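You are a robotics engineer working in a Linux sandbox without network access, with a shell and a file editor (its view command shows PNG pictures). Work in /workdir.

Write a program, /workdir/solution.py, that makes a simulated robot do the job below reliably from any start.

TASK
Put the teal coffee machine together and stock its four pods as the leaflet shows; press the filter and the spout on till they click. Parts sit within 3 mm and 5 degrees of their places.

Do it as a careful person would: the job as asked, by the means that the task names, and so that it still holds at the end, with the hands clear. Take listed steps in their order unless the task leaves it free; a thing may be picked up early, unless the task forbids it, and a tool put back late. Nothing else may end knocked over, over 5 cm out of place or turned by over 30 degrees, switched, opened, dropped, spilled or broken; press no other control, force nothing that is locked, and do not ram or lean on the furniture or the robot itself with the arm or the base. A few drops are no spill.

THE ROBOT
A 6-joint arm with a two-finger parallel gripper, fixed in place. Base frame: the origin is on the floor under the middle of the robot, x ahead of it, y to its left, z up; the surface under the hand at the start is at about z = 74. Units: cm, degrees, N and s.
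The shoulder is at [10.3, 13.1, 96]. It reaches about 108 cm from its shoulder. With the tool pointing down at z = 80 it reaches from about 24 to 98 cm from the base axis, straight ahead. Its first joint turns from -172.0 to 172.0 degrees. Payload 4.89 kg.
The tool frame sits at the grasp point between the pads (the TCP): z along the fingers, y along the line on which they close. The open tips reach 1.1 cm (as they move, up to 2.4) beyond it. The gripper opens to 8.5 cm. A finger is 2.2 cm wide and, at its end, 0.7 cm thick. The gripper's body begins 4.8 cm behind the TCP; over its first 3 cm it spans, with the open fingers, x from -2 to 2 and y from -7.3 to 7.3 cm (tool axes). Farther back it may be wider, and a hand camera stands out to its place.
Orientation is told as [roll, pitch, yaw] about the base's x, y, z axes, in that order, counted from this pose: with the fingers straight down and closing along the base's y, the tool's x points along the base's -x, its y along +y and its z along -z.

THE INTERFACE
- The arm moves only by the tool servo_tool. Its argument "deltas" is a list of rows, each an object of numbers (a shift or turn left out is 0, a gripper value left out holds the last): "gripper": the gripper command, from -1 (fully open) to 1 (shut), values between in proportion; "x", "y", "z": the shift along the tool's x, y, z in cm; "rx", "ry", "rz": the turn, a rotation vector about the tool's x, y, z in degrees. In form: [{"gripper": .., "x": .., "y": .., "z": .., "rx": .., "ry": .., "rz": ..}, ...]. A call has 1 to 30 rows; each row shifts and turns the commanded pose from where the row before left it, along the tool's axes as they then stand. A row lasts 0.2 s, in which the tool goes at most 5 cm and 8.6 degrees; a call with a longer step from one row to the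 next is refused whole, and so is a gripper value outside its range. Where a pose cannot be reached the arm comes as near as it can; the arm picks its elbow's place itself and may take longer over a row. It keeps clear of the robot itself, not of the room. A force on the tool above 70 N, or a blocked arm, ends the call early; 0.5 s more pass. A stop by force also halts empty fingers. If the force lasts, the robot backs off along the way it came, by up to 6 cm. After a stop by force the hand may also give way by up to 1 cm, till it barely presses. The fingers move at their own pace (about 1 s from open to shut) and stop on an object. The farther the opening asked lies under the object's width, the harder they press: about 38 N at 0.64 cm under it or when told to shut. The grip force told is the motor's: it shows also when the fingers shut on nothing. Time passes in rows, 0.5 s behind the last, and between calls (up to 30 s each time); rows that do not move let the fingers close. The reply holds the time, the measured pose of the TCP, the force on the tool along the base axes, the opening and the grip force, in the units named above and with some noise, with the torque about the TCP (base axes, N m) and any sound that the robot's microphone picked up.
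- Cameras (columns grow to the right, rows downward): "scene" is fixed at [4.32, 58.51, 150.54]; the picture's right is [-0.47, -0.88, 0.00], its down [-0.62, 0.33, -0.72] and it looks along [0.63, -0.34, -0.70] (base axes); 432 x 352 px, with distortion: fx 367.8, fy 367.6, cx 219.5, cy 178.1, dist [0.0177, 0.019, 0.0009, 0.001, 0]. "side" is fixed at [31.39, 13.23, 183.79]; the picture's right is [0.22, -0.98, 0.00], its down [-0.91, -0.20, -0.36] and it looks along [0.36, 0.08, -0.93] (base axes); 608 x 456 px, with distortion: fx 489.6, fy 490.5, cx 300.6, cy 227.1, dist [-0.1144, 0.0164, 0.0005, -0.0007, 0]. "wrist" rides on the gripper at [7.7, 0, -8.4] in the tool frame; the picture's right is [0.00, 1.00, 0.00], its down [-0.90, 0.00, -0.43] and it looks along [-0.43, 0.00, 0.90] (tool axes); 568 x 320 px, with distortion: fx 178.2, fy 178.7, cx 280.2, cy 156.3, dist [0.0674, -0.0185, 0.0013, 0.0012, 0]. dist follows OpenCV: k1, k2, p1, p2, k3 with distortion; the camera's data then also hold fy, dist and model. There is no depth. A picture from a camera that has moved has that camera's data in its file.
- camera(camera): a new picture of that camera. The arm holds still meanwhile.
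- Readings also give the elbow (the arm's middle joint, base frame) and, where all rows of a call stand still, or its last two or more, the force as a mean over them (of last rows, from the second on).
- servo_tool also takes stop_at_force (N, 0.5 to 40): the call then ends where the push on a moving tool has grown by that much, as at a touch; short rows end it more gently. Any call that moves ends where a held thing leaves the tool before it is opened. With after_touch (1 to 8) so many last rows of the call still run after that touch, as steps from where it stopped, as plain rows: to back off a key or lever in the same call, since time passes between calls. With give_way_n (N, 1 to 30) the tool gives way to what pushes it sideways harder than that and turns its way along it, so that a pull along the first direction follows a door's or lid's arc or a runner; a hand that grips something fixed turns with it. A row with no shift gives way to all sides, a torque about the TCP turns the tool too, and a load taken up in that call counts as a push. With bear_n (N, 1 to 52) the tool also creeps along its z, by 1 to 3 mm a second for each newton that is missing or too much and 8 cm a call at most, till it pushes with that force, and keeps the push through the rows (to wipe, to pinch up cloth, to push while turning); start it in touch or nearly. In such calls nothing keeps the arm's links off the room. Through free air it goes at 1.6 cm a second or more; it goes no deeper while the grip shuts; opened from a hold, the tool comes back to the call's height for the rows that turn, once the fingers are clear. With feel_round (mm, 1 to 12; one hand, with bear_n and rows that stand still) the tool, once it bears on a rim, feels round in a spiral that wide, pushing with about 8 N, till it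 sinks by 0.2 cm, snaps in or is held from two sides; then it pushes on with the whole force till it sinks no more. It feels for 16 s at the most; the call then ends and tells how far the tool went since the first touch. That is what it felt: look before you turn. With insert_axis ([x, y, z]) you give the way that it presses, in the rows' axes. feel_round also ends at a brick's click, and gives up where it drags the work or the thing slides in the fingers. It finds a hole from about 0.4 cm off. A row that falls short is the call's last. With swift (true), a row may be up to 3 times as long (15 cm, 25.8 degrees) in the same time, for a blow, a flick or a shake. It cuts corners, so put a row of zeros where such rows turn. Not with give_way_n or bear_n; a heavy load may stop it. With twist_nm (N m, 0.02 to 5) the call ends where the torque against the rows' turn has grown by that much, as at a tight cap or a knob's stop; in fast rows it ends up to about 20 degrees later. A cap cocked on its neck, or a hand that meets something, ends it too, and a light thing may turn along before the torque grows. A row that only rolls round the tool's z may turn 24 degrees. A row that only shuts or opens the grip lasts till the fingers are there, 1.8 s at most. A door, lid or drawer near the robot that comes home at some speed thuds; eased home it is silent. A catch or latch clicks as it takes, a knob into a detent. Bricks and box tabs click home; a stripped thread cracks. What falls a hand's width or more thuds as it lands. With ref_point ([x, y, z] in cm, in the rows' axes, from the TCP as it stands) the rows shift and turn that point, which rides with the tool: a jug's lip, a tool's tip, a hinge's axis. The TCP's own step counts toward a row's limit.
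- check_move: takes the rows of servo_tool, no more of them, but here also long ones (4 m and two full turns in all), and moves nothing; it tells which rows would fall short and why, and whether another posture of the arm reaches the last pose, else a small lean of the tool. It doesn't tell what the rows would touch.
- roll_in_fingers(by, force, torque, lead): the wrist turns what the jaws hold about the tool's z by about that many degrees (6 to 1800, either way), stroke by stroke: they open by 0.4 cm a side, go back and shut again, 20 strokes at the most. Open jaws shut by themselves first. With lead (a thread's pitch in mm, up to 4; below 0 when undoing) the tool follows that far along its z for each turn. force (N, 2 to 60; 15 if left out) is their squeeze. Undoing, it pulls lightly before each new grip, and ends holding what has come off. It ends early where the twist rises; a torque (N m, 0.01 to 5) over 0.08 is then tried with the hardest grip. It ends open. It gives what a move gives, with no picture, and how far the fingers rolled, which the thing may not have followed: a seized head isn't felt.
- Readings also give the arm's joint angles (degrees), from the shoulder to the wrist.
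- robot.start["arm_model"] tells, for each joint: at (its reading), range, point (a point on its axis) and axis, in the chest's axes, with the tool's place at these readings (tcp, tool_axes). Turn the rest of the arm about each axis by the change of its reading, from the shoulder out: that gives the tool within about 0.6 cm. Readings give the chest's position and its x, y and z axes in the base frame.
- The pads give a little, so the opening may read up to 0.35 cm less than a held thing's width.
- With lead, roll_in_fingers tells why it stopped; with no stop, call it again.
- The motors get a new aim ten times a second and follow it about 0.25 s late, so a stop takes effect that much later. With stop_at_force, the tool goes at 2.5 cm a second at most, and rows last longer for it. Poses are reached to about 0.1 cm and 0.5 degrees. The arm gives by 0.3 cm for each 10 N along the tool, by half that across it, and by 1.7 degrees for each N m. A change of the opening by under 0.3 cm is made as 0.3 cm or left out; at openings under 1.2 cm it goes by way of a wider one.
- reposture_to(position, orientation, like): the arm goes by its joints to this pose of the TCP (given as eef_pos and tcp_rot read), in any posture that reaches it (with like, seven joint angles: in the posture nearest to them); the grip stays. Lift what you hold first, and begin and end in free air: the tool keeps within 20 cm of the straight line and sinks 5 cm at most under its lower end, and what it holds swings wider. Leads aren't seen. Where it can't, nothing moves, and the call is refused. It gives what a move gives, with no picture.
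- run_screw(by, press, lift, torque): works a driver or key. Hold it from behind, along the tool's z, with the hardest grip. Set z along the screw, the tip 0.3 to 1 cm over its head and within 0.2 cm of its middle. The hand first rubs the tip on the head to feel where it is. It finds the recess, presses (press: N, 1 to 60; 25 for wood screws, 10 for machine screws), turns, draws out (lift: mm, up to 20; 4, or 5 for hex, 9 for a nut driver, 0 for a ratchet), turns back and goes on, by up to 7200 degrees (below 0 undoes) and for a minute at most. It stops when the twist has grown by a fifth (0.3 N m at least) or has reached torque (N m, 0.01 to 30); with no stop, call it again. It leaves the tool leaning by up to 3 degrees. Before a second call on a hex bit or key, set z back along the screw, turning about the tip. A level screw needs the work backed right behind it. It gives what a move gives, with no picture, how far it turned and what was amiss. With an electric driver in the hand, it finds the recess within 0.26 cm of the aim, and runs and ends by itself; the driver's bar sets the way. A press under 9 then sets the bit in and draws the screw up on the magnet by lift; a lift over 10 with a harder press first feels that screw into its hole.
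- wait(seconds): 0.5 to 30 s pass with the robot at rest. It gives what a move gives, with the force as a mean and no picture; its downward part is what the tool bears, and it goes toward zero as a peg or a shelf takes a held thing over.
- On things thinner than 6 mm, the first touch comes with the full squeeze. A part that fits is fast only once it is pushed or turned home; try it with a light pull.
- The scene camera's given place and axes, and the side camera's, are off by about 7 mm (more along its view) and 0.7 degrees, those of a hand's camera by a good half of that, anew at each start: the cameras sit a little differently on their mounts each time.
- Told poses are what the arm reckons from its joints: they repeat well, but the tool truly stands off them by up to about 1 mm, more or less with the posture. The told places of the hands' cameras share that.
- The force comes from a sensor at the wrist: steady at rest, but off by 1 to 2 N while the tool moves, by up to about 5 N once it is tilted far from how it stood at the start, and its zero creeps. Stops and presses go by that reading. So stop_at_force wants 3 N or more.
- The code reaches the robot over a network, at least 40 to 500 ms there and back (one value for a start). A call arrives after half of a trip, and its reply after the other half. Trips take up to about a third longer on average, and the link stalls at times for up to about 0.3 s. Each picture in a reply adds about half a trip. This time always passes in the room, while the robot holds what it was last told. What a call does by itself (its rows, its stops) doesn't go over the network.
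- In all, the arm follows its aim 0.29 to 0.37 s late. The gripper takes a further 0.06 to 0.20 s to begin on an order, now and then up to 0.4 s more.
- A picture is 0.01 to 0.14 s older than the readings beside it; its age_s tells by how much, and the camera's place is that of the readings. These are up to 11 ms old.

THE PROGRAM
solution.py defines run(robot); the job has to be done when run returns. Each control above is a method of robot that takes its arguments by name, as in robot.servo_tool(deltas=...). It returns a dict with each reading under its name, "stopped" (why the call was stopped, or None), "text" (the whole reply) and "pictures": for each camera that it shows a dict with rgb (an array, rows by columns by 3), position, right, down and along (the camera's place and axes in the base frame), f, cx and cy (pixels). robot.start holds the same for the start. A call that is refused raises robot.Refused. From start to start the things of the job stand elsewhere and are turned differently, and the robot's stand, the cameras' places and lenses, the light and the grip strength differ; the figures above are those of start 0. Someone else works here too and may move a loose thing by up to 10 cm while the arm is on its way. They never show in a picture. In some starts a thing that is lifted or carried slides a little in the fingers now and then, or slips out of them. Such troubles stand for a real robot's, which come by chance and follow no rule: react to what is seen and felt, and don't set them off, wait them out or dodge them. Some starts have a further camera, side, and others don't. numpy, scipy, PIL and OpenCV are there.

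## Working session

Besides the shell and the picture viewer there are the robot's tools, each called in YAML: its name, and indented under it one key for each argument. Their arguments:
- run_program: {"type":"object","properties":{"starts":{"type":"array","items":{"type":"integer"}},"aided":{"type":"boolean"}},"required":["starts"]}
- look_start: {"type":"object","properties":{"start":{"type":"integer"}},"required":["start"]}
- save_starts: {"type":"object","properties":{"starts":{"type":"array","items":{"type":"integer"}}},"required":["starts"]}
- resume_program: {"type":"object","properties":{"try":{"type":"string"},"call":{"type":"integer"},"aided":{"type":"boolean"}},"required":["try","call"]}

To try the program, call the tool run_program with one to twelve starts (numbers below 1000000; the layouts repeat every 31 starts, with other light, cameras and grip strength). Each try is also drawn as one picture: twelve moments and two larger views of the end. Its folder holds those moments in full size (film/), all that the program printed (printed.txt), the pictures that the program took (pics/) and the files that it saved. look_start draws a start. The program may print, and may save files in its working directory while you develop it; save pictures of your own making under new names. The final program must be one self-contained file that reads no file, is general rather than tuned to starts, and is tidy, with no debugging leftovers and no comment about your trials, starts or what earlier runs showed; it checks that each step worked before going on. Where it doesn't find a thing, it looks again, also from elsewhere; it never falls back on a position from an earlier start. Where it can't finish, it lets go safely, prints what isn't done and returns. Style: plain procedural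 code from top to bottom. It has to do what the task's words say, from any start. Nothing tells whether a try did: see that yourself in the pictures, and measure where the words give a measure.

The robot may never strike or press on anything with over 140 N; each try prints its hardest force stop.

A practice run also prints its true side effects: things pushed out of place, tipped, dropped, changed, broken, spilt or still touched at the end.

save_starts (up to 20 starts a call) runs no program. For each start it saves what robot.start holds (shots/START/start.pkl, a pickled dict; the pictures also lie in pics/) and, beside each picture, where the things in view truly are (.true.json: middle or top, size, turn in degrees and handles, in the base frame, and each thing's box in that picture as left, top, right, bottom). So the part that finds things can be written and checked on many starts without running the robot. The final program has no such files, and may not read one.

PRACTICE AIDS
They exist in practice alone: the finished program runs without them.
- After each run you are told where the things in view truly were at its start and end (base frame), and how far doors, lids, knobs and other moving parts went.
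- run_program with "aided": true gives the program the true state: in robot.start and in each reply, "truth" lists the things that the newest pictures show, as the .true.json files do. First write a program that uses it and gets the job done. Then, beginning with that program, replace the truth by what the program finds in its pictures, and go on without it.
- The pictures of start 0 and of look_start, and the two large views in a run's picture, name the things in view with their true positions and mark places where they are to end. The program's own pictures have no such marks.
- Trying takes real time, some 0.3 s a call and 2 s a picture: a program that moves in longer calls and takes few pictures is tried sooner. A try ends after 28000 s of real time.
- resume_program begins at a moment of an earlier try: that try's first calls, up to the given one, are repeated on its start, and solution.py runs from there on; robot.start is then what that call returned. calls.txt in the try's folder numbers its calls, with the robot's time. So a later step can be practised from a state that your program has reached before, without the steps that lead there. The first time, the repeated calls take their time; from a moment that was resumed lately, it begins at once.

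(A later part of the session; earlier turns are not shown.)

```bash
cd /workdir && cat src/50_vision.py src/55_find.py
```

```text
# ---------------------------------------------------------------- seeing the things

COLOURS = {   # ranges of hue (degrees, from -30), saturation and value
    'black': (-30, 330, 0, 1, 0, 0.36), 'grey': (-30, 330, 0, 0.27, 0.14, 0.8),
    'white': (-30, 330, 0, 0.44, 0.34, 1), 'red': (-30, 14, 0.45, 1, 0.2, 1),
    'orange': (14, 40, 0.5, 1, 0.15, 1), 'gold': (31, 60, 0.42, 1, 0.25, 1),
    'green': (80, 155, 0.3, 1, 0.12, 1), 'teal': (145, 210, 0.17, 1, 0.05, 0.7),
    'clear': (110, 235, 0.04, 0.65, 0.2, 1), 'blue': (200, 240, 0.35, 1, 0.15, 1),
    'purple': (250, 320, 0.25, 1, 0.12, 1), 'slate': (-30, 330, 0, 0.45, 0.04, 0.62),
    'table': (10, 70, 0.06, 0.9, 0.36, 1)}


def has_colour(rgb, colour):
    hue, saturation, value = cv2.split(cv2.cvtColor(rgb.clip(0, 255) / 255, cv2.COLOR_RGB2HSV))
    channels = ((hue + 30) % 360 - 30, saturation, value)
    limits = COLOURS[colour]
    return np.all([(c >= low) & (c <= high)
                   for c, low, high in zip(channels, limits[::2], limits[1::2])], 0)


def unhidden(w, view, name, T, points):
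    """Pixels of a thing's points, and which of them the view shows."""
    pixels, shown = project(w, view, points)
    shown[shown] = ~hidden(eye_of(w, view), points[shown], {**w.where, **view.load, name: T})
    return pixels, shown


def skin_in(w, view, name, T):
    """Pixels of the points on a thing's faces, and which of them show and face the camera."""
    skin = MODELS[name].skin
    points = apply(T, skin.at)
    pixels, shown = unhidden(w, view, name, T, points)
    return pixels, shown & ((unit(eye_of(w, view) - points) @ T[:3, :3] * skin.normal).sum(1) > 0.4)


def edge_profiles(w, view, name, T, reach):
    """The picture's contrast across each visible piece of a thing's outline, in half pixels."""
    edges, camera = MODELS[name].edges, view.tool @ w.mount
    sight = apply(inverse(T), camera[:3, 3]) - edges.at
    chosen = np.nonzero((sight * edges.first).sum(1) * (sight * edges.second).sum(1) < 0)[0]
    points = apply(T, edges.at[chosen])
    pixels, shown = unhidden(w, view, name, T, points)
    chosen, points, pixels = chosen[shown], points[shown], pixels[shown]
    if len(chosen) < 4:
        return None
    tangent = project(w, view, points + 0.1 * edges.along[chosen] @ T[:3, :3].T)[0] - pixels
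    weight = np.minimum(10 * length(tangent) * edges.length[chosen], 4)
    tangent = unit(tangent)
    normal = tangent[:, ::-1] * [1, -1]
    local = apply(inverse(camera), points)
    slope = np.c_[normal, -(normal * local[:, :2]).sum(1) / local[:, 2]] * view.lens[0, 0] / local[:, 2:]
    across = np.arange(-reach - 0.5, reach + 0.6, 0.5)[:, None] * normal[:, None] + pixels[:, None]
    strips = [cv2.remap(view.image, (across + k * tangent[:, None]).astype(np.float32), None,
                        cv2.INTER_CUBIC, borderMode=cv2.BORDER_REPLICATE) for k in (-1, 0, 1)]
    strip = sum(strips) / 3
    contrast = length(strip[:, 2:] - strip[:, :-2])
    lengthwise = length(strips[2] - strips[0])[:, 1:-1] / 2
    crest = contrast / (maximum_filter1d(contrast, 7, axis=1) + 1e-6)
    return SimpleNamespace(points=points, slope=slope @ camera[:3, :3].T, weight=weight, contrast=contrast,
                           ridge=crest ** 3 * ((contrast - lengthwise - 1) / (contrast + 4)).clip(0))


def outline_in(w, views, name, T, reach):
    """The edge profiles of all views together, or None where none shows the thing."""
    parts = [vars(p) for p in (edge_profiles(w, view, name, T, reach) for view in views) if p]
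    return parts and SimpleNamespace(**{k: np.concatenate([p[k] for p in parts]) for k in parts[0]})


def nearest_edges(seen):
    """For each profile, how many pixels off its edge lies and how far it is to be trusted."""
    offsets = (np.arange(seen.ridge.shape[1]) - seen.ridge.shape[1] // 2) / 2
    peak = (seen.ridge * np.exp(-offsets ** 2 / 8))[:, 1:-1].argmax(1) + 1
    rows = np.arange(len(peak))
    a, b, c = [seen.contrast[rows, peak + k] for k in (-1, 0, 1)]
    offset = offsets[peak] + 0.25 * np.clip((c - a) / np.maximum(2 * b - a - c, 1e-3), -2, 2)
    return offset, seen.weight * seen.ridge[rows, peak] / (1 + (offset / 0.8) ** 2)


def levers(seen, centre):
    """Pixels by which each edge moves for a cm of shift and a degree of turn about a centre."""
    return np.c_[seen.slope, np.radians(np.cross(seen.points - centre, seen.slope))]


def refine(w, views, name, T, spread, frame=np.eye(3), pivot=None):
    """Fit a thing's outline to the views.  spread: the doubt in shift and turn along frame."""
    pivot = MODELS[name].centre if pivot is None else pivot
    scale = np.kron(np.eye(2), frame) * np.asarray(spread, float)
    seen = outline_in(w, views, name, T, 1)
    if not seen:
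        return T
    reach = int(np.clip(2.5 * length(levers(seen, apply(T, pivot)) @ scale).max(), 3, 30))
    seen = outline_in(w, views, name, T, reach)
    effect = (2 * levers(seen, apply(T, pivot)) @ scale).astype(np.float32)
    random, best = np.random.default_rng(0), np.zeros(6)
    for width in (1.2, 0.5, 0.2):
        ridge = gaussian_filter1d(seen.ridge, 0.5 + 0.15 * reach * width, axis=1)
        trials = best + width * random.normal(size=(500, 6)) * (np.arange(500) > 0)[:, None]
        columns = (effect @ trials.T + 2 * reach + 0.5).astype(int).clip(0, 4 * reach)
        votes = seen.weight @ np.take_along_axis(ridge, columns, 1) / seen.weight.sum()
        best = trials[(votes - 0.003 * (trials ** 2).sum(1)).argmax()]
    for _ in range(3):
        fitted = nudged(T, scale @ best, pivot)
        seen = outline_in(w, views, name, fitted, 3)
        if not seen:
            return T
        offset, trust = nearest_edges(seen)
        effect = levers(seen, apply(fitted, pivot)) @ scale
        weighted = 0.25 * effect.T * trust
        best = best + np.linalg.solve(weighted @ effect + np.eye(6), weighted @ offset - best)
    return nudged(T, scale @ best, pivot)


def likeness(w, views, name, T):
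    """How well the views bear out a thing at a pose: 0 to 1, and how many pixels of outline show."""
    seen = outline_in(w, views, name, T, 3)
    if not seen:
        return 0.0, 0.0
    edges = np.average(seen.ridge[:, 5:8].max(1), weights=seen.weight)
    skin, right = MODELS[name].skin, [np.ones(1)]
    for view in views:
        pixels, shown = skin_in(w, view, name, T)
        for colour in set(skin.colour[shown]) & set(COLOURS) - {'clear'}:
            right.append(has_colour(sample(view.image, pixels[None, shown & (skin.colour == colour)]), colour)[0])
    return edges * min(1.0, 0.3 + np.concatenate(right).mean()), seen.weight.sum()


@lru_cache(None)
def resting_poses(name):
    """The ways a thing can rest on a level surface at z = 0, the most upright first."""
    thing = MODELS[name]
    if name == 'leaflet':
        return [LEAFLET_LEAN]
    hull = ConvexHull(thing.corners)
    found = []
    for plane in sorted(np.unique(hull.equations.round(4), axis=0).tolist(), key=lambda p: p[2]):
        down = unit(plane[:3])
        T = pose(-plane[3] * Z - swing(down, -Z) @ thing.centre * [1, 1, 0], swing(down, -Z))
        corners = apply(T, thing.corners)
        feet = corners[corners[:, 2] < 0.06, :2] - apply(T, thing.balance)[:2]
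        steady = ConvexHull(feet, qhull_options='QJ').equations[:, 2].max() < -0.05
        alike = [(spins(thing.turns)[:, :3, :3] @ -other[2, :3] @ down).max() > 0.97 for other in found]
        if steady and not any(alike):
            found.append(T)
    return found + [pose(STAND * Z)] * (name == 'spout')


@lru_cache(None)
def top_view(name, index):
    """Edge points with their heading, and coloured points, of a resting thing from above."""
    thing, T = MODELS[name], resting_poses(name)[index]
    edges, skin, up = thing.edges, thing.skin, T[2, :3]
    first, second = edges.first @ up, edges.second @ up
    rim = (np.maximum(first, second) > 0.15) & (np.minimum(first, second) <= 0.15)
    rim &= (np.abs(edges.along @ up) < 0.9) & ~hidden(500 * Z, apply(T, edges.at), {name: T})
    total = np.cumsum(edges.length * rim)
    count = int(min(10 + 12 * thing.radius, 200))
    chosen = np.searchsorted(total, (np.arange(count) + 0.5) * total[-1] / count)
    along = edges.along[chosen] @ T[:3, :3].T
    top = (skin.normal @ up > 0.4) & np.isin(skin.colour, list(COLOURS))
    top = np.nonzero(top & ~hidden(500 * Z, apply(T, skin.at), {name: T}))[0]
    alike = [top[skin.colour[top] == colour] for colour in set(skin.colour[top])]
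    patches = [(apply(T, skin.at[group[::len(group) // 16 + 1]]), skin.colour[group[0]]) for group in alike]
    return apply(T, edges.at[chosen]), np.degrees(np.arctan2(along[:, 1], along[:, 0])), patches


def flat_pictures(w, views, centre, half, cell, height):
    """The views laid on a level square round centre, each with the trust due to its cells."""
    steps = np.arange(-half, half + 1) * cell
    grid = np.stack(np.broadcast_arrays(centre[0] + steps, centre[1] + steps[:, None], height), -1)
    images, trusts = [], []
    for view in views:
        pixels, shown = project(w, view, grid)
        sight = eye_of(w, view) - grid
        images.append(sample(view.image, pixels))
        trusts.append(shown * sight[..., 2].clip(0) ** 4 / length(sight) ** 6)
    trusts = np.array(trusts, np.float32)
    return images, trusts / (trusts.sum(0) + 1e-9)


def edge_field(image):
    """Edge strength and direction as complex numbers whose angle is twice the edge's heading."""
    gx, gy = cv2.Sobel(image, -1, 1, 0, scale=1 / 8), cv2.Sobel(image, -1, 0, 1, scale=1 / 8)
    field = (gy * gy - gx * gx).sum(-1) - 2j * (gx * gy).sum(-1)
    return field / (np.abs(field) + 8 * np.sqrt(np.abs(field)) + 16)


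def candidates(w, views, names, centre, radius, fallen=False, floor=TABLE + TRAY / 2):
    """Likely poses of things resting within radius of centre: (score, name, pose), best first."""
    size = max(MODELS[name].radius for name in names)
    cell = max(0.3, size / 30)
    inner, border = int(radius / cell), int(1.5 * size / cell) + 2

    @lru_cache(None)
    def level(k):
        images, trusts = flat_pictures(w, views, centre, inner + border, cell, floor + 2 * cell * k)
        return images, trusts, sum(edge_field(image) * t for image, t in zip(images, trusts))

    @lru_cache(None)
    def layer(k, cue):
        images, trusts, field = level(k)
        if cue in COLOURS:
            return sum(has_colour(image, cue) * t for image, t in zip(images, trusts))
        facing = (field * np.exp(-2j * np.radians(15 * cue))).real.astype(np.float32)
        return cv2.GaussianBlur(facing, (0, 0), 0.6)

    def mean_over(points, cues):
        total = np.zeros((2 * inner + 1, 2 * inner + 1), np.float32)
        for (x, y, k), cue in zip(np.rint(points / [cell, cell, 2 * cell]).astype(int).tolist(), cues):
            total += layer(k, cue)[border + y:border + y + len(total), border + x:border + x + len(total)]
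        return total / len(points)

    found = []
    for name in names:
        thing = MODELS[name]
        for index, rest in enumerate(resting_poses(name)[:None if fallen or name in TOPPLY else 1]):
            points, headings, patches = top_view(name, index)
            period = 360 / thing.turns if abs(rest[2, 2]) > 0.999 else 360
            yaws = np.arange(0, period, 15 if period == 15 else min(130 * cell / thing.radius, 15))
            scores = []
            for yaw, spin in zip(yaws, turn(Z, yaws)):
                score = mean_over(points @ spin.T, (np.rint((headings + yaw) / 15).astype(int) % 12).tolist())
                for spots, colour in patches:
                    share = mean_over(spots @ spin.T, [colour] * len(spots))
                    score *= (0.1 + 0.9 * share) ** (0.75 / len(patches))
                scores.append(score)
            score, best_yaw = np.max(scores, 0), yaws[np.argmax(scores, 0)]
            for _ in range(3):
                y, x = np.unravel_index(score.argmax(), score.shape)
                at = [centre[0] + (x - inner) * cell, centre[1] + (y - inner) * cell, floor]
                found.append((score[y, x] * (1 if rest[2, 2] > 0.9 else 0.55), name, pose(at, turn(Z, best_yaw[y, x])) @ rest))
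                cv2.circle(score, (int(x), int(y)), 6, -1, -1)
    return sorted(found, key=lambda item: -item[0])


def calibrate(w, views, names):
    """Fit the camera's seat on the hand, so that all views agree on where the things are."""
    scale = np.r_[0.4, 0.4, 0.8, 0.5, 0.5, 0.5, np.tile([1, 1, 0.3, 0.3, 0.3, 3], len(names))]
    total = np.zeros(len(scale))
    for first in (True, False, False, False):
        normal, pull = np.eye(len(scale)), -total
        for k, name in enumerate(names, 1):
            T = w.where[name]
            for view in views:
                own = T
                if first and name == 'machine':
                    own = refine(w, [view], name, T, [0.5, 0.5, 0.4, 0.7, 0.7, 1])
                seen = edge_profiles(w, view, name, own, 3)
                if seen:
                    offset, trust = nearest_edges(seen)
                    offset += (seen.slope * (seen.points - apply(T @ inverse(own), seen.points))).sum(1)
                    camera = view.tool @ w.mount
                    effect = np.zeros((len(offset), len(scale)))
                    effect[:, :6] = -levers(seen, camera[:3, 3]) @ np.kron(np.eye(2), camera[:3, :3])
                    effect[:, 6 * k:6 * k + 6] = levers(seen, T[:3, 3])
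                    weighted = 0.25 * (effect * scale).T * trust
                    normal, pull = normal + weighted @ effect * scale, pull + weighted @ offset
        step = np.linalg.solve(normal, pull)
        total = total + step
        steps = (scale * step).reshape(-1, 6)
        w.mount = w.mount @ nudged(np.eye(4), steps[0])
        w.where.update({name: nudged(w.where[name], step) for name, step in zip(names, steps[1:])})


def overlap(name, T, other, place):
    """How deep two things at these poses would reach into each other."""
    return max(-distance_to(solid, apply(inverse(A) @ B, MODELS[b].skin.at)).min()
               for a, A, b, B in ((name, T, other, place), (other, place, name, T))
               for solid in MODELS[a].blocks)


def matches(w, views, names, centre, radius, fallen=False, floor=TABLE + TRAY / 2):
    """The things' likely poses near centre, fitted to the views: (merit, name, pose)."""
    found, tried = [], dict.fromkeys(names, 0)
    for score, name, T in candidates(w, views, names, centre, radius, fallen, floor) if views else ():
        tried[name] += 1
        if score > 0.1 and tried[name] <= 6:
            size, lean = MODELS[name].radius, 4 if fallen or name == 'spout' else 0.7
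            spread = [max(0.3, size / 20)] * 2 + [0.2 + lean / 30, lean, lean, min(4, 40 / size)]
            T = refine(w, views, name, T, spread)
            fit, pixels = likeness(w, views, name, T)
            found.append((fit * np.sqrt(score) * pixels / np.hypot(pixels, min(25 * size, 150)), name, T))
    return found


def markings(w, views, name, T):
    """How well the views bear out the part's marks at a pose; below 0 if they are missing."""
    if name == 'tank':
        return 2 * likeness(w, views, 'socket', T)[0] - 0.2
    depths = []
    for at, normal, aside, shade in MARKS.get(name, ()):
        points = apply(T, np.array(at) + np.outer(np.arange(-6, 7) / 4, aside) + 0.04 * normal)
        for view in views:
            if unit(eye_of(w, view) - points[6]) @ T[:3, :3] @ normal > 0.3:
                pixels, shown = unhidden(w, view, name, T, points)
                light = (sample(view.image, pixels[None])[0].sum(1) + 15) ** -shade
                if shown[4:9].all():
                    depths.append(1 - min(1, (light[4:9] / np.minimum(light[:5], light[8:])).min()))
    return (sum(depths) - 0.1 * len(depths)) / (len(depths) + 2)


def best_fit(w, views, name, T):
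    """A part's pose, tried at various leans and in every way round that fills the same space."""
    def fitted(start):
        fit = refine(w, views, name, start, [0.4, 0.4, 0.4, 6, 6, 5])
        fit = refine(w, views, name, fit, [0.15, 0.15, 0.15, 2, 2, 2])
        return likeness(w, views, name, fit)[0] + markings(w, views, name, fit), fit

    thing, flips = MODELS[name], [np.eye(3)]
    size = np.ptp(thing.corners, axis=0)
    for flip in Rotation.create_group('O').as_matrix():
        known = [np.abs(spin[:3, :3] - other.T @ flip).max() < 0.1 for other in flips for spin in spins(thing.turns)]
        if not any(known) and (np.abs(np.abs(flip) @ size - size) < 0.3 * size).all():
            flips.append(flip)
    leans = turn(np.r_[[Z], np.eye(3), -np.eye(3)], np.array([0] + [22] * 6))
    for turns in (leans, flips, leans):
        starts = T @ pose(thing.centre) @ pose(rotation=turns) @ pose(-thing.centre)
        scores, fits = zip(*map(fitted, starts))
        T = fits[np.argmax(scores + 0.02 * (np.arange(len(fits)) == 0))]
    return T


def note_place(w, name, T):
    """Keep where a thing is.  What is seated on the machine goes with the machine."""
    w.where[name] = T
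    if name == 'machine':
        w.where.update({part: T @ place for part, place in w.seated.items()})


def has_room(w, name, T):
    """Whether a thing can be at a pose without reaching into another or behind the leaflet."""
    if 'leaflet' in w.where and name != 'leaflet':
        x, y, z = apply(inverse(w.where['leaflet']) @ T, MODELS[name].corners).T
        if ((np.abs(x) < 20) & (z < -1)).any():
            return False
    return all(overlap(name, T, other, place) < 0.35 for other, place in w.where.items()
               if other != name and not (name == 'machine' and other in w.seated)
               and length(place[:3, 3] - T[:3, 3]) < 2 * (MODELS[name].radius + MODELS[other].radius))


def adopt(w, found, least):
    """Take the best matches first, each thing once, and none where another thing is."""
    taken = []
    for merit, name, T in sorted(found, key=lambda item: -item[0]):
        if merit > least and name not in taken and has_room(w, name, T):
            note_place(w, name, T)
            taken.append(name)
    return taken


def table_spots(w, step, inset):
    """A grid of points on the table."""
    xs, ys = [np.arange(low + inset, high - inset + 0.1, step) for low, high in TABLE_TOP]
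    return apply(bench(w), [(x, y, 0) for x in xs for y in ys]) * [1, 1, 0] + TABLE * Z


def sightings(w, views, name, centre, radius):
    """Where near centre the views suggest that a thing rests, on the table or on the machine."""
    if name in ('machine', 'leaflet'):
        return matches(w, views, [name], centre, radius, floor=TABLE)
    found = matches(w, views, [name], centre, radius, fallen=True)
    if length((centre - w.where['machine'][:3, 3])[:2]) < radius + 18:
        found += matches(w, views, [name], centre, radius, True, TABLE + PLATE + 0.2)
    return found


def best_sighting(w, views, name, centre):
    """The one match near centre that close views bear out best, in a list; empty if there is none."""
    found = [item for item in sightings(w, views, name, centre, 5) if has_room(w, *item[1:])]
    found = sorted(found, key=lambda item: -item[0])[:1]
    if not found or name not in STEPS:
        return found
    merit, _, T = found[0]
    fitted = best_fit(w, views, name, T)
    gain = (likeness(w, views, name, fitted)[0] + 0.05) / (likeness(w, views, name, T)[0] + 0.05)
    return [(merit * gain, name, fitted)]


def search(w, name, near, everywhere=True):
    """Look for a thing round a point, then all over the table.  Returns the views that show it."""
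    thing, spots = MODELS[name], table_spots(w, 17, 8)
    spots = spots[np.argsort(length(spots - near))] if everywhere else []
    seen, checked, doubtful = [], [w.mistaken.pop(name)] if name in w.mistaken else [], []
    for spot in [near * [1, 1, 0] + TABLE * Z, *spots]:
        seen += look_round(w, spot + 3 * Z, 24 + thing.radius, [85] if seen else [85, 60])
        for merit, _, T in sorted(sightings(w, seen[-4:], name, spot, 18), key=lambda item: -item[0])[:2]:
            centre = apply(T, thing.centre)
            if merit > 0.07 and has_room(w, name, T) and all(length(centre - c) > 3 for c in checked):
                checked.append(centre)
                views = look_round(w, centre, 16 + 1.2 * thing.radius, [80, 55, 55])
                found = best_sighting(w, views, name, centre)
                if adopt(w, found, 0.25):
                    return views
                doubtful += [(item, views) for item in found]
    for item, views in sorted(doubtful, key=lambda pair: -pair[0][0]):
        if adopt(w, [item], 0.13):
            return views
    return None


def review(w, view, skip=()):
    """Find again whatever this view shows to have left its place."""
    for name in [name for name in w.where if name not in w.seated and name not in skip]:
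        thing, T = MODELS[name], w.where[name]
        shown = unhidden(w, view, name, T, apply(T, thing.skin.at))[1].mean()
        if shown > 0.2 and length(eye_of(w, view) - T[:3, 3]) < 30 + thing.radius:
            fitted = refine(w, [view], name, T, [0.15, 0.15, 0.1, 0.2, 0.2, 1])
            if likeness(w, [view], name, fitted)[0] < 0.2:
                search(w, name, apply(T, thing.centre), everywhere=False)


def survey(w):
    """Find the machine and the leaflet, calibrate the camera on the machine, and find the parts."""
    views = []
    for bearings in ((-38, 0, 38), (76, 19, -19, -76)):
        for bearing in bearings:
            if travel(w, pose(rotation=turn(Z, bearing)) @ pose((52, 0, TABLE + 36), turn(Y, -20) @ DOWNWARD)):
                views.append(look(w))
        for name in ('machine', 'leaflet'):
            adopt(w, matches(w, views, [name], (55, 0), 70, floor=TABLE), 0.2)
        if len(w.where) == 2:
            break
    else:
        raise Trouble('the machine and its leaflet were not both found')

    w.floor = TABLE + 16
    for _ in range(4):
        middle, close = apply(w.where['machine'], 4 * Z), []
        for wrist, elevation in ((-110, 60), (0, 85), (110, 60), (0, 45)):
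            close.append(look_at(w, middle, 27, elevation, close, wrist=wrist, ignore=['machine']))
        adopt(w, matches(w, close, ['machine'], middle, 14, floor=TABLE), 0.1)
        told_mount = w.mount
        calibrate(w, close, ['machine'])
        if min(likeness(w, [view], 'machine', w.where['machine'])[0] for view in close) > 0.35:
            break
        w.mount = told_mount

    found, beside = [], apply(inverse(bench(w)), middle)[0]
    for side in (-1, 1):
        tray = [view for x, y in ((28, -26), (28, -10), (41, -8), (41, -24))
                for view in look_round(w, apply(bench(w), (beside + side * x, y, 4)), 26, [85])]
        found += matches(w, tray, list(STEPS), apply(bench(w), (beside + side * 34, -18, 0)), 27)
        close += tray
    adopt(w, found, 0.11)
    calibrate(w, close, [name for name in w.where if name != 'leaflet'])
    adopt(w, matches(w, views + close, ['leaflet'], bench(w)[:3, 3], 6, floor=TABLE), 0.2)
    w.mount_doubt = 0.2
    for name in [name for name in STEPS if name not in w.where]:
        guesses = [(merit, T[:3, 3]) for merit, _, T in matches(w, views + close, [name], (55, 0), 70)
                   if has_room(w, name, T)]
        if not search(w, name, max(guesses + [(0.05, middle)], key=lambda guess: guess[0])[1]):
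            raise Trouble(f'the {name} was not found')
    w.floor = TABLE + TRAY
```

```bash
cd /workdir && cat src/60_plan.py
```

```text
# ---------------------------------------------------------------- choosing a grasp

PAD = 1.1           # half the width of a finger pad


def variants(name, T):
    """The poses that a part's symmetry makes alike.  A round part gets one with a level x axis."""
    turns = MODELS[name].turns
    roll = np.degrees(np.arctan2(-T[2, 0], T[2, 1])) if turns == ROUND and abs(T[2, 2]) < 0.95 else 0.0
    return T @ pose(rotation=turn(Z, roll)) @ spins(turns)


def flat_face(solid, across):
    """Points in a block's middle plane over which its face towards across is flat."""
    axes = [np.linspace(-h, h, 1 + 2 * int(h / step + 0.5)) if not a and h > 0 else [0]
            for h, step, a in zip(solid.half - 0.08, (0.25, 0.25, 0.1), across)]
    points = solid.centre + np.stack(np.meshgrid(*axes), -1).reshape(-1, 3)
    return points[distance_to(solid, points + across * solid.half) < 0.004]


def pad_places(face, across, tilts):
    """Ways to lay a pad on a face: its tip, the direction it points, and the points it covers."""
    for tilt in tilts:
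        inward = turn(across, tilt) @ -(X if across[2] else Z)
        sideways = np.cross(across, inward)
        aside, ahead = face @ sideways, face @ inward
        for offset in 0.6 * np.arange(-12, 13) + aside.mean():
            under = np.abs(aside - offset) < PAD - 0.25
            for depth in (0.7, 1.0, 1.4, 1.9, 2.5) if under.any() else ():
                tip = ahead[under].min() + depth
                yield offset * sideways + tip * inward, inward, face[under & (ahead < tip - 0.15)]


def skewed(tools, degrees):
    """Tool poses turned about the upright through the middle of their pads."""
    middle = tools[..., :3, 3] + tools[..., :3, 2]
    return pose(middle) @ pose(rotation=turn(Z, degrees)) @ pose(-middle) @ tools


def own_room(thing, tools, width, opening):
    """The room between the part and the open hand, where the tips will be once it shuts."""
    balls = hand_balls(round(opening, 1))
    centres = apply(tools, balls[:, :3] + (tip_depth(width) - tip_depth(opening)) * Z)
    return gap_to(thing.blocks, np.eye(4), centres, balls[:, 3])


@lru_cache(None)
def grasps_of(name):
    """The grasps of a part, in groups of one width: tool poses in the part's frame, and costs."""
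    thing, groups = MODELS[name], []
    for solid, across, penalty in thing.holds:
        width = round(2 * solid.half @ across, 2)
        if width > WIDEST - 0.45:
            continue
        lopsided = thing.turns == 1 or solid.centre[:2].any()
        tilts = np.arange(-172.5 if lopsided else 0, 181, 7.5)
        tools, costs = [], []
        for tip, inward, patch in pad_places(flat_face(solid, across), across,
                                             [0] if across[2] and thing.turns == ROUND else tilts):
            middle = patch.mean(0)
            spread = length(patch - middle).mean()
            lever = length((middle - thing.balance) * [1, 1, 0.1])
            if name == 'spout':     # it would swivel if pressed on beside its hole
                lever = 2.5 * length((middle - SPOUT_HOLE)[:2])
            for y in (across, -across) if spread > 0.17 else ():
                tools.append(pose(tip - tip_depth(width) * inward + across * (solid.centre @ across),
                                  np.c_[np.cross(y, inward), y, inward]))
                costs.append(0.6 / spread + 0.35 * lever + penalty + 3 * (width > 7) + 10 * (width > 7.7))
        tools, costs = np.array(tools), np.array(costs)
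        clean = own_room(thing, tools, width, width) > -0.22
        tools, costs = tools[clean], costs[clean]
        for skew in (0, 7, -7, 14, -14, 20, -20) if name == 'tank' and not penalty else (0,):
            opening = min(width + 1.8 + abs(skew) / 10, WIDEST)
            room = own_room(thing, skewed(tools, skew), width, opening)
            total = costs + 2 * (0.4 - room).clip(0) + abs(skew) / 3
            groups.append(SimpleNamespace(width=width, opening=opening, skew=skew,
                                          tools=tools[room > 0.2], costs=total[room > 0.2]))
    return groups


@lru_cache(None)
def landings(name):
    """Poses on a surface at z = 0 from which a part settles safely when it is let go.

    Their costs favour those that leave it upright, then those from which it has little to tip."""
    thing, poses, costs = MODELS[name], [], []
    axes = turn(Z, np.arange(0, 360, 45)) @ X
    for rest in resting_poses(name)[:-1 if name == 'spout' else None]:
        corners = apply(rest, thing.corners) - apply(rest, thing.balance)
        rolls = thing.turns == ROUND and abs(rest[2, 2]) < 0.9
        frail = (corners[:, 2].min() < -0.75 * thing.radius or rolls) and rest[2, 2] < 0.9
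        alike = [rest] if abs(rest[2, 2]) > 0.999 else variants(name, rest)[::1 + thing.turns // ROUND]
        for lean, axis in [(0, X)] + [(lean, axis) for lean in range(10, 70, 10) for axis in axes]:
            lifts = -(turn(axis, np.arange(0, lean + 16, 5.0))[:, 2] @ corners.T).min(1)
            if lean == 0 or (np.diff(lifts) > 0).all():
                leaning = pose(rotation=turn(axis, lean))
                middle, low = apply(leaning @ rest, thing.centre), apply(leaning @ rest, thing.corners)[:, 2].min()
                poses += list(shifted(leaning, -np.r_[middle[:2], low]) @ alike)
                costs += [(tilt_of(rest) / 28) ** 2 + lean / 8 + 8 * frail] * len(alike)
    return np.array(poses), np.array(costs)


def landing_costs(name, grasps, opening):
    """The cost of each landing for each grasp; infinite where the hand would meet the table."""
    poses, costs = landings(name)
    balls, table = hand_balls(round(opening, 1)), []
    for T, cost in zip(poses, costs):
        upward = (T @ grasps)[:, 2]
        lowest = (upward[:, :3] @ balls[:, :3].T - balls[:, 3]).min(1) + upward[:, 3]
        table.append(np.where((lowest > 0.25) & (upward[:, 2] < -0.3), cost + 5 * (1 + upward[:, 2]), np.inf))
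    return np.transpose(table)


def posture_cost(tools):
    """How awkward the arm stands at tool poses; infinite where it can't take them."""
    joints, able = joints_for(tools)
    q = np.degrees(joints)
    cost = ((1 + tools[..., 2, 2]) * 4 + np.hypot(tools[..., 0, 2], tools[..., 1, 2])
            + (25 - q[..., 2]).clip(0) / 12 + (np.abs(q[..., 5]) - 135).clip(0) / 20
            + (np.abs(q[..., 4] - 90) - 45).clip(0) / 15)
    return np.where(able, cost, np.inf)


def crowding(w, name, stops, opening, cost):
    """Add to cost for tight room at each of the stops; infinite where there is none."""
    gaps = np.where(np.isfinite(cost), 9.0, -9.0)
    for tools in stops:
        alive = gaps > 0.15
        gaps[alive] = np.minimum(gaps[alive], clearance(w, tools[alive], opening, ignore=[name]))
    return np.where(gaps > 0.15, cost + 2.5 * (1.2 - gaps).clip(0) ** 2, np.inf)


def finger_tips(tools, group):
    return apply(tools, [(0, side * group.opening / 2, tip_depth(group.width)) for side in (-1, 1)])


def plan_move(w, name, direct):
    """The best grasp that takes a part to its seat (direct) or else to a landing; None if none."""
    thing, rise = MODELS[name], STEPS[name].depth + 1.2
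    starts = variants(name, w.where[name])
    places = STEPS[name].place @ spins(thing.turns)
    best = SimpleNamespace(cost=np.inf)
    for group in grasps_of(name):
        if group.costs.min() > best.cost:
            continue
        picks = skewed(starts @ group.tools[:, None], group.skew)
        pick_cost = posture_cost(picks)
        for tool, tips in w.balked:
            apart = length(finger_tips(picks, group)[..., None, :] - tips).min((-1, -2))
            pick_cost += 2 * (apart < 2) + 3 * (apart < 2) * (angle_between(picks, tool) < 25)
        puts = w.where['machine'] @ places @ group.tools[:, None]
        release = min(group.width + 1, WIDEST)
        put_cost = posture_cost(puts) if direct else landing_costs(name, group.tools, release)
        bound = group.costs + pick_cost.min(1) + put_cost.min(1)
        for batch in np.array_split(np.argsort(bound), 1 + pick_cost.size // 250):
            batch = batch[bound[batch] < best.cost]
            if not len(batch):
                break
            closing = tip_depth(group.width) - tip_depth(group.opening)
            a = crowding(w, name, [picks[batch] @ pose(k * Z) for k in (closing, -2, -4.5)],
                         group.opening, pick_cost[batch])
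            if group.skew:
                turned = (picks[batch] @ inverse(group.tools[batch, None])).reshape(-1, 4, 4)
                room = room_for(w, apply(turned, thing.skin.at), 0.0, [name])
                a[room.reshape(a.shape) < 0.3] = np.inf
            total = group.costs[batch, None] + a.min(1, keepdims=True) + put_cost[batch]
            if direct:
                stops = [shifted(puts[batch], k * Z) for k in (0, rise / 2, rise, rise + 3)]
                total = crowding(w, name, stops, release - 0.2, total)
            i, j = np.unravel_index(total.argmin(), total.shape)
            if total[i, j] < best.cost:
                best = SimpleNamespace(cost=total[i, j], group=group, grasp=group.tools[batch[i]],
                                       pick=picks[batch[i], a[i].argmin()], place=places[j] if direct else None)
    return best if np.isfinite(best.cost) else None


def bare_spots(w, name, shun=None):
    """A few spots within easy reach where pictures show a bare surface with room for the part."""
    size = MODELS[name].radius
    spots = table_spots(w, 2, size + 4)
    room = room_for(w, (spots + 2 * Z)[:, None], size + 4, [name])
    cost = (np.abs(length((spots - SHOULDER)[:, :2]) - 60).clip(8) / 2 - room
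            + length(spots - w.where.get(name, w.tool)[:3, 3]) / 8)
    if shun is not None:
        cost += (size + 16 - length(spots - shun)).clip(0)
    centre = spots[cost.argmin()]
    views = look_round(w, centre, 30, [85, 70])
    if not views:
        raise Trouble('no bare spot can be seen')
    images, trusts = flat_pictures(w, views, centre, 90, 0.3, TABLE)
    rough = 0.5 * (1 - trusts.sum(0))
    for image, trust in zip(images, trusts):
        edges = np.abs(edge_field(cv2.GaussianBlur(image, (0, 0), 0.7)))
        rough += trust * (4 * (edges - 0.4).clip(0) + ~has_colour(image, 'table'))
    disc = cv2.getStructuringElement(cv2.MORPH_ELLIPSE, (2 * int((size + 2.5) / 0.3) + 1,) * 2)
    rough = cv2.filter2D(np.pad(rough, 1, constant_values=1), -1, disc / disc.sum(),
                         borderType=cv2.BORDER_REPLICATE)
    x, y = (np.rint((spots - centre)[:, :2] / 0.3).astype(int) + 91).clip(0, 182).T
    return spots[np.argsort(cost + 150 * rough[y, x])[:4]]
```

```bash
cd /workdir && cat src/70_act.py; cat hooks.py
```

```text
# ---------------------------------------------------------------- handling the parts


def levelled(T):
    """A pose that is nearly upright, made quite upright."""
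    return pose(T[:3, 3], swing(T[:3, 2], Z) @ T[:3, :3]) if tilt_of(T) < 3 else T


def confirm(w, name, views):
    """Refit a loose part to the views; False if the newest one doesn't show it there."""
    T = levelled(w.where[name])
    lean = 0.3 if tilt_of(T) < 1 and name != 'spout' else 2.0
    T = refine(w, views, name, T, [0.25, 0.25, 0.15, lean, lean, 2.5])
    score, pixels = likeness(w, views[-1:], name, T)
    if score > 0.3 or pixels < 20:
        w.where[name] = T
    return w.where[name] is T


def study(w, name):
    """Look at a part from its ends and sides, to tell how it leans and which end is which."""
    thing, T = MODELS[name], w.where[name]
    along = unit(T[:3, 1 if name == 'spout' else 2] * [1, 1, 0] + 1e-3)
    views = []
    for bearing in (90, 0, -90, 180):
        side = unit(turn(Z, bearing) @ along + 0.85 * Z)
        with suppress(OutOfReach):
            views.append(look_at(w, apply(T, thing.centre), 13 + thing.radius, 40, side=side, ignore=[name]))
    w.where[name] = best_fit(w, views, name, T)
    return views


def locate(w, name):
    """Look at a part afresh, and for it if it isn't where it was.  Returns views that show it."""
    thing, views = MODELS[name], []
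    if name in w.where:
        w.hint[name] = apply(w.where[name], thing.centre)
        for elevation in (72, 55):
            with suppress(OutOfReach):
                views = [look_at(w, w.hint[name], 17 + thing.radius, elevation, views, ignore=[name])]
                review(w, views[0], [name])
                if confirm(w, name, views):
                    break
        else:
            del w.where[name]
    if name not in w.where:
        w.floor = TABLE + min(2 * thing.radius, 15)
        views = search(w, name, w.hint[name])
        w.floor = TABLE + TRAY
        if not views:
            raise Trouble(f'the {name} was not found')
    if name == 'spout' or tilt_of(w.where[name]) > 8:
        views = study(w, name) or views
        if likeness(w, views, name, w.where[name])[0] < 0.25:
            w.mistaken[name] = apply(w.where.pop(name), thing.centre)
            raise Trouble(f'something else was taken for the {name}')
    w.floor = np.clip(apply(w.where[name], thing.corners)[:, 2].min(), TABLE, TABLE + TRAY)
    return views


def fit_held(w, view, aside, down, swivel):
    """The held part's pose in the hand, fitted to a view within these doubts, and its likeness."""
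    name, (_, y, z) = w.held.name, view.tool[:3, :3].T
    downward = unit(0.05 * z - Z + y[2] * y)
    T = refine(w, [view], name, view.tool @ w.held.pose, [aside, 0.03, down, 0.2, swivel, 0.2],
               np.c_[np.cross(y, downward), y, downward], apply(inverse(w.held.pose), Z))
    return inverse(view.tool) @ T, *likeness(w, [view], name, T)


def check_hold(w, view):
    """Follow the held part if it has slid in the fingers, most likely downward and swivelling."""
    best, score, _ = fit_held(w, view, 0.03, 0.03, 0.2)
    for aside, down, swivel in ((0.04, 0.4, 4), (0.08, 1.0, 12), (0.6, 0.6, 8)):
        slid, better, pixels = fit_held(w, view, aside, down, swivel)
        if better > max(score + 0.045 + 40 * aside / (pixels + 1), 0.35):
            best, score = slid, better
    w.held.slid |= length((best - w.held.pose)[:3, 3]) > 0.15
    w.held.pose = best
    view.load = {w.held.name: view.tool @ best}


def pick_up(w, name, plan, views):
    """Close the fingers on a part, after a last look at it from just short of the grasp."""
    group, relative = plan.group, inverse(w.where[name]) @ plan.pick
    w.balked.append((plan.pick, finger_tips(plan.pick, group)))
    set_opening(w, group.opening)
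    if not travel(w, plan.pick @ pose(-4.5 * Z)):
        raise Trouble(f'there is no way to the {name}')
    if not confirm(w, name, views + [look(w)]):
        raise Trouble(f'the {name} is no longer where it was')
    goal = w.where[name] @ relative
    for back, stride in ((3.5, 0.5), (0, 0.4)):
        slide(w, goal @ pose(-back * Z), stride, stop_at_force=7, settle=0 if back else 1)
        if length(w.tool[:3, 3] - apply(goal, -back * Z)) > 0.4:
            raise Trouble(f'the fingers met something on their way to the {name}')
    set_opening(w, 0)
    view, skew = look(w), abs(group.skew)
    T = refine(w, [view], name, skewed(goal, -group.skew / 2) @ inverse(plan.grasp),
               [0.12 + skew / 100] * 2 + [0.08, 0.4, 0.4, 0.7 + skew / 2], pivot=apply(plan.grasp, Z))
    if not -0.6 < w.width - group.width < 0.45 + skew / 12:
        set_opening(w, group.opening)
        rise(w, 5)
        del w.where[name]
        raise Trouble(f'the fingers did not close on the {name}')
    del w.where[name], w.balked[-1]
    w.held = SimpleNamespace(name=name, width=w.width, pose=inverse(w.tool) @ T, slid=False)
    w.floor = TABLE + TRAY
    rise(w, 3)


def rise(w, height):
    """Lift the hand by about that much, by the way with the most room."""
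    ways = [way_up(w.aim, direction)[:int(height / 0.6) + 1] for direction in (Z, -w.aim[:3, 2])]
    tools = max(ways, key=lambda way: len(way) * clearance(w, way, w.width, load_points(w)).clip(-1, 1).mean()
                + len(way) + (way is ways[0]))
    servo(w, tools[1:] if len(tools) > 1 else tools)


def let_go(w):
    """Open the fingers a little and draw them clear."""
    name, width = w.held.name, w.held.width
    T, w.held = w.tool @ w.held.pose, None
    set_opening(w, width + 1.0)
    w.where[name], w.aim = T, w.tool
    rise(w, 5)


def tool_over(w, target, height):
    """The tool's pose that holds the part so high above a target."""
    return shifted(target @ inverse(w.held.pose), height * Z)


def height_over(w, target):
    return (w.tool @ w.held.pose)[2, 3] - target[2, 3]


def set_down(w, spots):
    """Put the held part on one of these spots of the table, as upright as the grasp allows."""
    name, release = w.held.name, min(w.held.width + 1, WIDEST)
    poses, sites = landings(name)[0], (pose(spots + TRAY * Z)[:, None] @ spins(12)).reshape(-1, 4, 4)
    for _ in range(3):
        costs = landing_costs(name, inverse(w.held.pose)[None], release)[0]
        good = np.argsort(costs)[:12]
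        targets = sites @ poses[good, None]
        tools = tool_over(w, targets, 0)
        cost = (costs[good, None] + posture_cost(tools) + angle_between(tools, w.tool) / 120
                + np.arange(len(sites)) // 12 * 0.3)
        cost = crowding(w, name, [tools, shifted(tools, 3 * Z), tools @ pose(-4 * Z)], release, cost)
        target = targets.reshape(-1, 4, 4)[cost.argmin()]
        if np.isinf(cost.min()) or not travel(w, tool_over(w, target, 2)):
            break
        before = w.held.pose
        check_hold(w, look(w))
        if angle_between(before, w.held.pose) < 5:
            slide(w, tool_over(w, target, -0.9), 0.12, stop_at_force=4)
            return let_go(w)
    raise Trouble(f'the {name} could not be set down')


def follow_machine(w, views):
    """Refit the machine to the views; if the newest shows it gone, find it and return False."""
    T = refine(w, views, 'machine', w.where['machine'], [0.15, 0.15, 0.08, 0.1, 0.1, 0.4])
    score, pixels = likeness(w, views[-1:], 'machine', T)
    if score > 0.25 or pixels < 100:
        note_place(w, 'machine', T)
        return True
    if not search(w, 'machine', T[:3, 3]):
        raise Trouble('the machine was not found')
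    return False


def hover(w, name, place):
    """Bring the held part just over its place, and check on part and machine there."""
    for _ in range(3):
        seat = w.where['machine'] @ place
        if not travel(w, tool_over(w, seat, STEPS[name].depth + 1.5), feeling=10):
            raise Trouble(f'there is no way to the place of the {name}')
        view = look(w)
        check_hold(w, view)
        if follow_machine(w, [view]):
            if clearance(w, tool_over(w, w.where['machine'] @ place, 0)[None], w.width)[0] < 0:
                raise Trouble(f'the {name} no longer sits in the fingers as planned')
            return
    raise Trouble('the machine does not stay in its place')


def ease_off(w):
    """Back away from a push until the hand barely presses."""
    if length(np.array(w.reply['force'])) > 6:
        servo(w, [shifted(w.aim, 0.025 * np.array(w.reply['force']))])
        w.aim = w.tool


def lower_in(w, step, seat):
    """Lower the held part till it touches, work it in if need be, and tell whether it is home."""
    def home(within):
        ease_off(w)
        return w.clicked if step.click else height_over(w, seat) < within

    def press():
        if height_over(w, seat) > step.depth - 4:   # deeper in, the part doesn't show
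            check_hold(w, look(w))
        deeper = shifted(w.aim, -np.clip(height_over(w, seat) + 1.0, 0.5, 2.6) * Z)
        slide(w, deeper, 0.1, stop_at_force=28 if step.click else 12, settle=1)

    w.clicked = False
    slide(w, tool_over(w, seat, step.depth + 0.7), 0.3)
    for height, stride in ((step.depth - 0.8, 0.1), (1.5, 0.35), (-0.5, 0.1)):
        if height < height_over(w, seat):
            if not slide(w, tool_over(w, seat, height), stride, stop_at_force=5, settle=0):
                break
    beside_hole = step.click and height_over(w, seat) > 0.7
    if not home(0.1) and not beside_hole:
        press()
    if not home(0.12) or w.held.slid and step.depth < 1:   # a low rim is hard to tell by height
        servo(w, [w.aim] * 3, bear_n=10, feel_round=4, insert_axis=(-w.tool[2, :3]).tolist())
        if step.click and not home(0):
            press()
    return home(0.25)


def put_in(w, name, place):
    """Seat the held part in its place on the machine."""
    try:
        for _ in range(3):
            hover(w, name, place)
            if lower_in(w, STEPS[name], w.where['machine'] @ place):
                return let_go(w)
            height = height_over(w, w.where['machine'] @ place)
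            rise(w, STEPS[name].depth + 2 - height)
            if height < -1:     # it has given way in the fingers
                break
        raise Trouble(f'the {name} does not go in')
    except Trouble:
        seat = w.where['machine'] @ place
        if not w.held and length((w.hint[name] - seat[:3, 3])[:2]) < 3:
            w.where[name] = seat    # it slipped right over its place, so look there first
        raise


def sits_right(w, name, place):
    """Whether pictures from two sides show the part in its place; if not, note where it is."""
    thing, step, views = MODELS[name], STEPS[name], [look(w)]
    top = apply(w.where['machine'] @ place, thing.corners[:, 2].max() * Z)
    with suppress(OutOfReach):
        views.append(look_at(w, top, 20, 75 if step.depth > 3 else 50, views, ignore=[name]))
    follow_machine(w, views)
    seat = w.where['machine'] @ place
    flipped = nudged(seat, np.r_[0, 0, 0, 180 * seat[:3, 0]], thing.centre)
    if markings(w, views, name, flipped) > markings(w, views, name, seat) + 0.1 and not step.click:
        w.where[name] = flipped
        return False
    lean = np.clip(14 / thing.radius, 2, 6)
    T = w.where[name] = refine(w, views, name, seat, [0.25, 0.25, 0.25, lean, lean, 3])
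    score, pixels = likeness(w, views, name, refine(w, views, name, seat, [0.04, 0.04, 0.06, 0.3, 0.3, 0.5]))
    if pixels < 60:
        return True
    points = outline_in(w, views, name, seat, 1).points
    off = np.percentile(length(points - apply(T @ inverse(seat), points)), 75)
    allowed = 1.0 if step.click else 0.5 if step.depth > 1 else 0.3
    return score > 0.15 and (off < allowed or likeness(w, views, name, T)[0] < score + 0.04)


def move_aside(w, name):
    """Make room round a part by setting its nearest loose neighbour down elsewhere."""
    def gap(other):
        return length(apply(w.where[other], MODELS[other].centre) - middle) - MODELS[other].radius

    middle = apply(w.where[name], MODELS[name].centre)
    other = min((part for part in STEPS if part in w.where and part not in [name, *w.seated]), key=gap, default=None)
    if other and gap(other) < MODELS[name].radius + 8:
        views = locate(w, other)
        plan = plan_move(w, other, direct=False)
        if plan:
            spots = bare_spots(w, other, shun=middle)
            pick_up(w, other, plan, views)
            set_down(w, spots)


def install(w, name):
    """One go at a part: to its place if a single grasp allows it, else to a stopover."""
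    views = locate(w, name)
    plan = plan_move(w, name, direct=True)
    if plan is None or plan.cost > 9 and tilt_of(w.where[name]) > 15:
        plan = plan_move(w, name, direct=False) or plan
    if plan is None:
        move_aside(w, name)
        raise Trouble(f'no grasp on the {name} can be reached')
    spots = bare_spots(w, name) if plan.place is None else None
    pick_up(w, name, plan, views)
    if plan.place is None:
        return set_down(w, spots)
    put_in(w, name, plan.place)
    if not sits_right(w, name, plan.place):
        raise Trouble(f'the {name} does not sit right')
    w.seated[name] = plan.place
    note_place(w, 'machine', w.where['machine'])


def assemble(w):
    """Install the parts in the leaflet's order, starting a part afresh after any trouble."""
    for name in [name for name in STEPS if name not in w.seated]:
        troubled, w.balked = False, []
        for _ in range(8):
            try:
                if troubled:
                    rise(w, 5)
                    follow_machine(w, look_round(w, apply(w.where['machine'], 4 * Z), 34, [80]))
                if w.held:
                    set_down(w, bare_spots(w, w.held.name))
                troubled = False
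                install(w, name)
            except (Trouble, w.robot.Refused) as trouble:
                print(f'{name}: {trouble}; trying again')
                troubled = True
            if name in w.seated:
                break
        else:
            raise Trouble(f'the {name} could not be put in')


def run(robot):
    w = SimpleNamespace(robot=robot, held=None, where={}, seated={}, hint={}, mistaken={}, balked=[],
                        clicked=False, floor=TABLE + 27, mount_doubt=0.5)
    note_reply(w, robot.start)
    w.aim = w.tool
    picture = robot.start['pictures']['wrist']
    axes = Rotation.from_matrix(np.transpose([picture[key] for key in ('right', 'down', 'along')]))
    w.mount = inverse(w.tool) @ pose(picture['position'], axes.as_matrix())
    try:
        survey(w)
        assemble(w)
    except (Trouble, robot.Refused) as trouble:
        print(f'Giving up: {trouble}')
    with suppress(Trouble, robot.Refused):
        if w.held:
            slide(w, shifted(w.aim, (TABLE - w.aim[2, 3]) * Z), 0.3, stop_at_force=4)
            let_go(w)
        rise(w, 12)
    missing = [name for name in STEPS if name not in w.seated]
    print('Not done: ' + ', '.join(missing) if missing else 'The machine is put together and stocked.')
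# ---- dev hooks
import os,sys,time,pickle,traceback
np.set_printoptions(suppress=True,linewidth=220,precision=2)
NAMES={'teal coffee machine':'machine','drip tray':'drip tray','red float':'float','cup grid':'cup grid','grey pod box':'pod box','grey box lid':'box lid','frother jug':'jug','frother whisk':'whisk','round frother lid':'round lid','clear water tank':'tank','black tank lid':'tank lid','brew unit':'brew unit','teal machine hood':'hood','gold coffee pod':'gold pod','purple coffee pod':'purple pod','green coffee pod':'green pod'}
D=SimpleNamespace(f=None,calls=0,pics=0,truth={},w=None,t0=time.time(),cpu=0,depth=0)
def LOG(*a):
    if D.f is None: D.f=open('log.txt','w')
    print(f'[{D.calls}]',*a,file=D.f,flush=True)
class Spy:
    def __init__(s,r): s.r=r;s.start=r.start;s.Refused=r.Refused
    def __getattr__(s,k):
        f=getattr(s.r,k)
        def g(**a):
            D.calls+=1;r=f(**a)
            if r.get('truth'):
                t=r['truth'];t=t['things'] if isinstance(t,dict) else t
                D.truth={NAMES.get(x['name'],x['name']):x for x in t}
            o={x:y for x,y in a.items() if x!='deltas'}
            if k!='camera':
                txt=[l for l in r['text'].split('\n') if not l.split(':')[0].strip() in ('clock','eef_pos','tcp_rot','force','moment','gripper_width','finger_force','joint angles','elbow','chest position','chest axes','mean force',"joints allow a turn about the tool's z of")]
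                txt=[l.replace('the force on the tool changed by as much as was asked','FORCE').split('; the commanded')[0] for l in txt]
                h=''
                if D.w and D.w.held:
                    T=pose(r['eef_pos'],Rotation.from_euler('xyz',r['tcp_rot'],degrees=True).as_matrix()@DOWNWARD)@D.w.held.pose
                    h=apply(inverse(D.w.where['machine']@STEPS[D.w.held.name].place),T[:3,3])
                if 'heard' in r['text'] and not D.depth: D.depth=1;LOG('KEYS',list(r))
                if r['stopped'] or 'bear_n' in o or txt: LOG('   ',len(a.get('deltas',[])),*[f'{x[:7]}={y}' for x,y in o.items() if x!='insert_axis'],'F',r['force'],'M',r['moment'],'w',r['gripper_width'],'at',h,'|',' '.join(txt)[:400])
            return r
        return g
def terr(name,T):
    t=D.truth.get(name)
    if not t or tilt_of(T)>20: return ''
    c=apply(T,MODELS[name].centre)
    y=(np.degrees(np.arctan2(T[1,0],T[0,0]))-t['yaw']+90)%180-90
    return f"err {c-t['centre']}"+(f' yaw {y:.1f}' if MODELS[name].turns<3 else '')
_look=look
def look(w):
    v=_look(w);v.id=D.calls;D.w=w
    d=dict(vars(v));d['image']=cv2.imencode('.png',v.image.clip(0,255).round().astype(np.uint8))[1];d['free']=cv2.imencode('.png',v.free.astype(np.uint8))[1]
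    d['truth']=D.truth
    pickle.dump((d,w.mount,dict(w.where),dict(w.seated),w.width),open(f'view{v.id:03d}.pkl','wb'));return v
def wrap(n,after=None,before=None):
    f=globals()[n]
    def g(*a,**k):
        s=before(*a,**k) if before else None
        r=f(*a,**k)
        if after: after(r,s,*a,**k)
        return r
    globals()[n]=g
def snap(w,name):
    d={k:v for k,v in vars(w).items() if k not in ('robot','reply')};d['held']=w.held and vars(w.held)
    pickle.dump(d,open(f'state{D.calls:03d}.pkl','wb'));LOG('=====',name,'clock',w.reply['clock'],'real',round(time.time()-D.t0))
wrap('install',before=snap)
wrap('survey',lambda r,s,w:LOG('survey',{n:terr(n,T) for n,T in list(w.where.items())[:3]}))
wrap('search',lambda r,s,w,n,*a,**k:LOG('  search ->',n,bool(r),w.where.get(n,np.eye(4))[:3,3],'tilt',tilt_of(w.where.get(n,np.eye(4))).round(),r and np.round(likeness(w,r,n,w.where[n]),2)),lambda w,n,near,**k:LOG('  search',n,near,k))
wrap('confirm',lambda r,s,w,n,v:LOG('  confirm',r,np.round(likeness(w,v[-1:],n,w.where[n]),2),'moved',w.where[n][:3,3]-s[:3,3],'z',w.where[n][2,3].round(2),terr(n,w.where[n])),lambda w,n,v:w.where[n])
wrap('study',lambda r,s,w,n:LOG('  study',np.round(likeness(w,r,n,w.where[n]),2),'dark',round(markings(w,r,n,w.where[n]),2),'up',w.where[n][2,:],'turned',angle_between(s,w.where[n]).round()),lambda w,n:w.where[n])
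wrap('plan_move',lambda p,s,w,n,**k:LOG('  plan',k,p and f'cost {p.cost:.1f} width {p.group.width} skew {p.group.skew} tcp {p.grasp[:3,3]} pick tilt {180-tilt_of(p.pick):.0f} put tilt {p.place is not None and round(180-tilt_of(p.place@p.grasp))} cpu {time.process_time()-s:.1f}'),lambda *a,**k:time.process_time())
wrap('pick_up',lambda r,s,w,n,p,v:LOG('  picked w',w.width,'held-plan',step_between(np.eye(4),w.held.pose@p.grasp),terr(n,w.tool@w.held.pose)))
wrap('check_hold',lambda r,s,w,v:LOG('  hold',step_between(np.eye(4),w.held.pose@inverse(s)),np.round(likeness(w,[v],w.held.name,v.tool@w.held.pose),2),'w',w.width,terr(w.held.name,w.tool@w.held.pose)),lambda w,v:w.held.pose)
wrap('follow_machine',lambda r,s,w,v:LOG('  machine',r,step_between(s,w.where['machine']),np.round(likeness(w,v[-1:],'machine',w.where['machine']),2),terr('machine',w.where['machine'])),lambda w,v:w.where['machine'])
def _lg(w):
    e=step_between(w.where['machine']@STEPS[w.held.name].place,w.tool@w.held.pose);LOG('  let go at',e[:3],'tilt',tilt_of(w.tool@w.held.pose).round(1),'F',w.reply['force'])
wrap('let_go',before=_lg)
def _sr(r,s,w,n,place):
    t,m=D.truth.get(n),D.truth.get('machine');e=''
    if t: e=apply(inverse(w.where['machine']@STEPS[n].place),t['centre'])-MODELS[n].centre
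    LOG('  sits',r,'seen',step_between(w.where['machine']@place,w.where[n]),'TRUE off seat',e)
wrap('sits_right',_sr)
_run=run;_survey=survey;_print=print
def print(*a,**k):
    _print(*a,**k)
    if not k:
        t=D.truth.get(str(a[0]).split(':')[0]);LOG('PRINT',*a,t and {x:y for x,y in t.items() if x in ('centre','yaw','size','tilt')})
def run(robot):
    global survey,note_reply
    if os.path.exists('/workdir/subset.txt'):
        sets=[l.strip().split(',') for l in open('/workdir/subset.txt') if l.strip()]
        keep=sets[int(os.getcwd().split('start')[-1])//31%len(sets)]
        _sv=survey
        def survey(w):
            _sv(w)
            for n in list(STEPS):
                if n not in keep: del STEPS[n]
    if os.path.exists('/workdir/resume.pkl'):
        d=pickle.load(open('/workdir/resume.pkl','rb'))
        def survey(w): vars(w).update(d);w.held=d['held'] and SimpleNamespace(**d['held'])
        robot.start['pictures']={'wrist':dict(position=[0,0,0],right=X,down=Y,along=Z)}
    try: _run(Spy(robot))
    except Exception: LOG(traceback.format_exc());_print('CRASH')
    LOG('END',D.w and list(D.w.seated),'real',round(time.time()-D.t0),'cpu',round(time.process_time()))
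```

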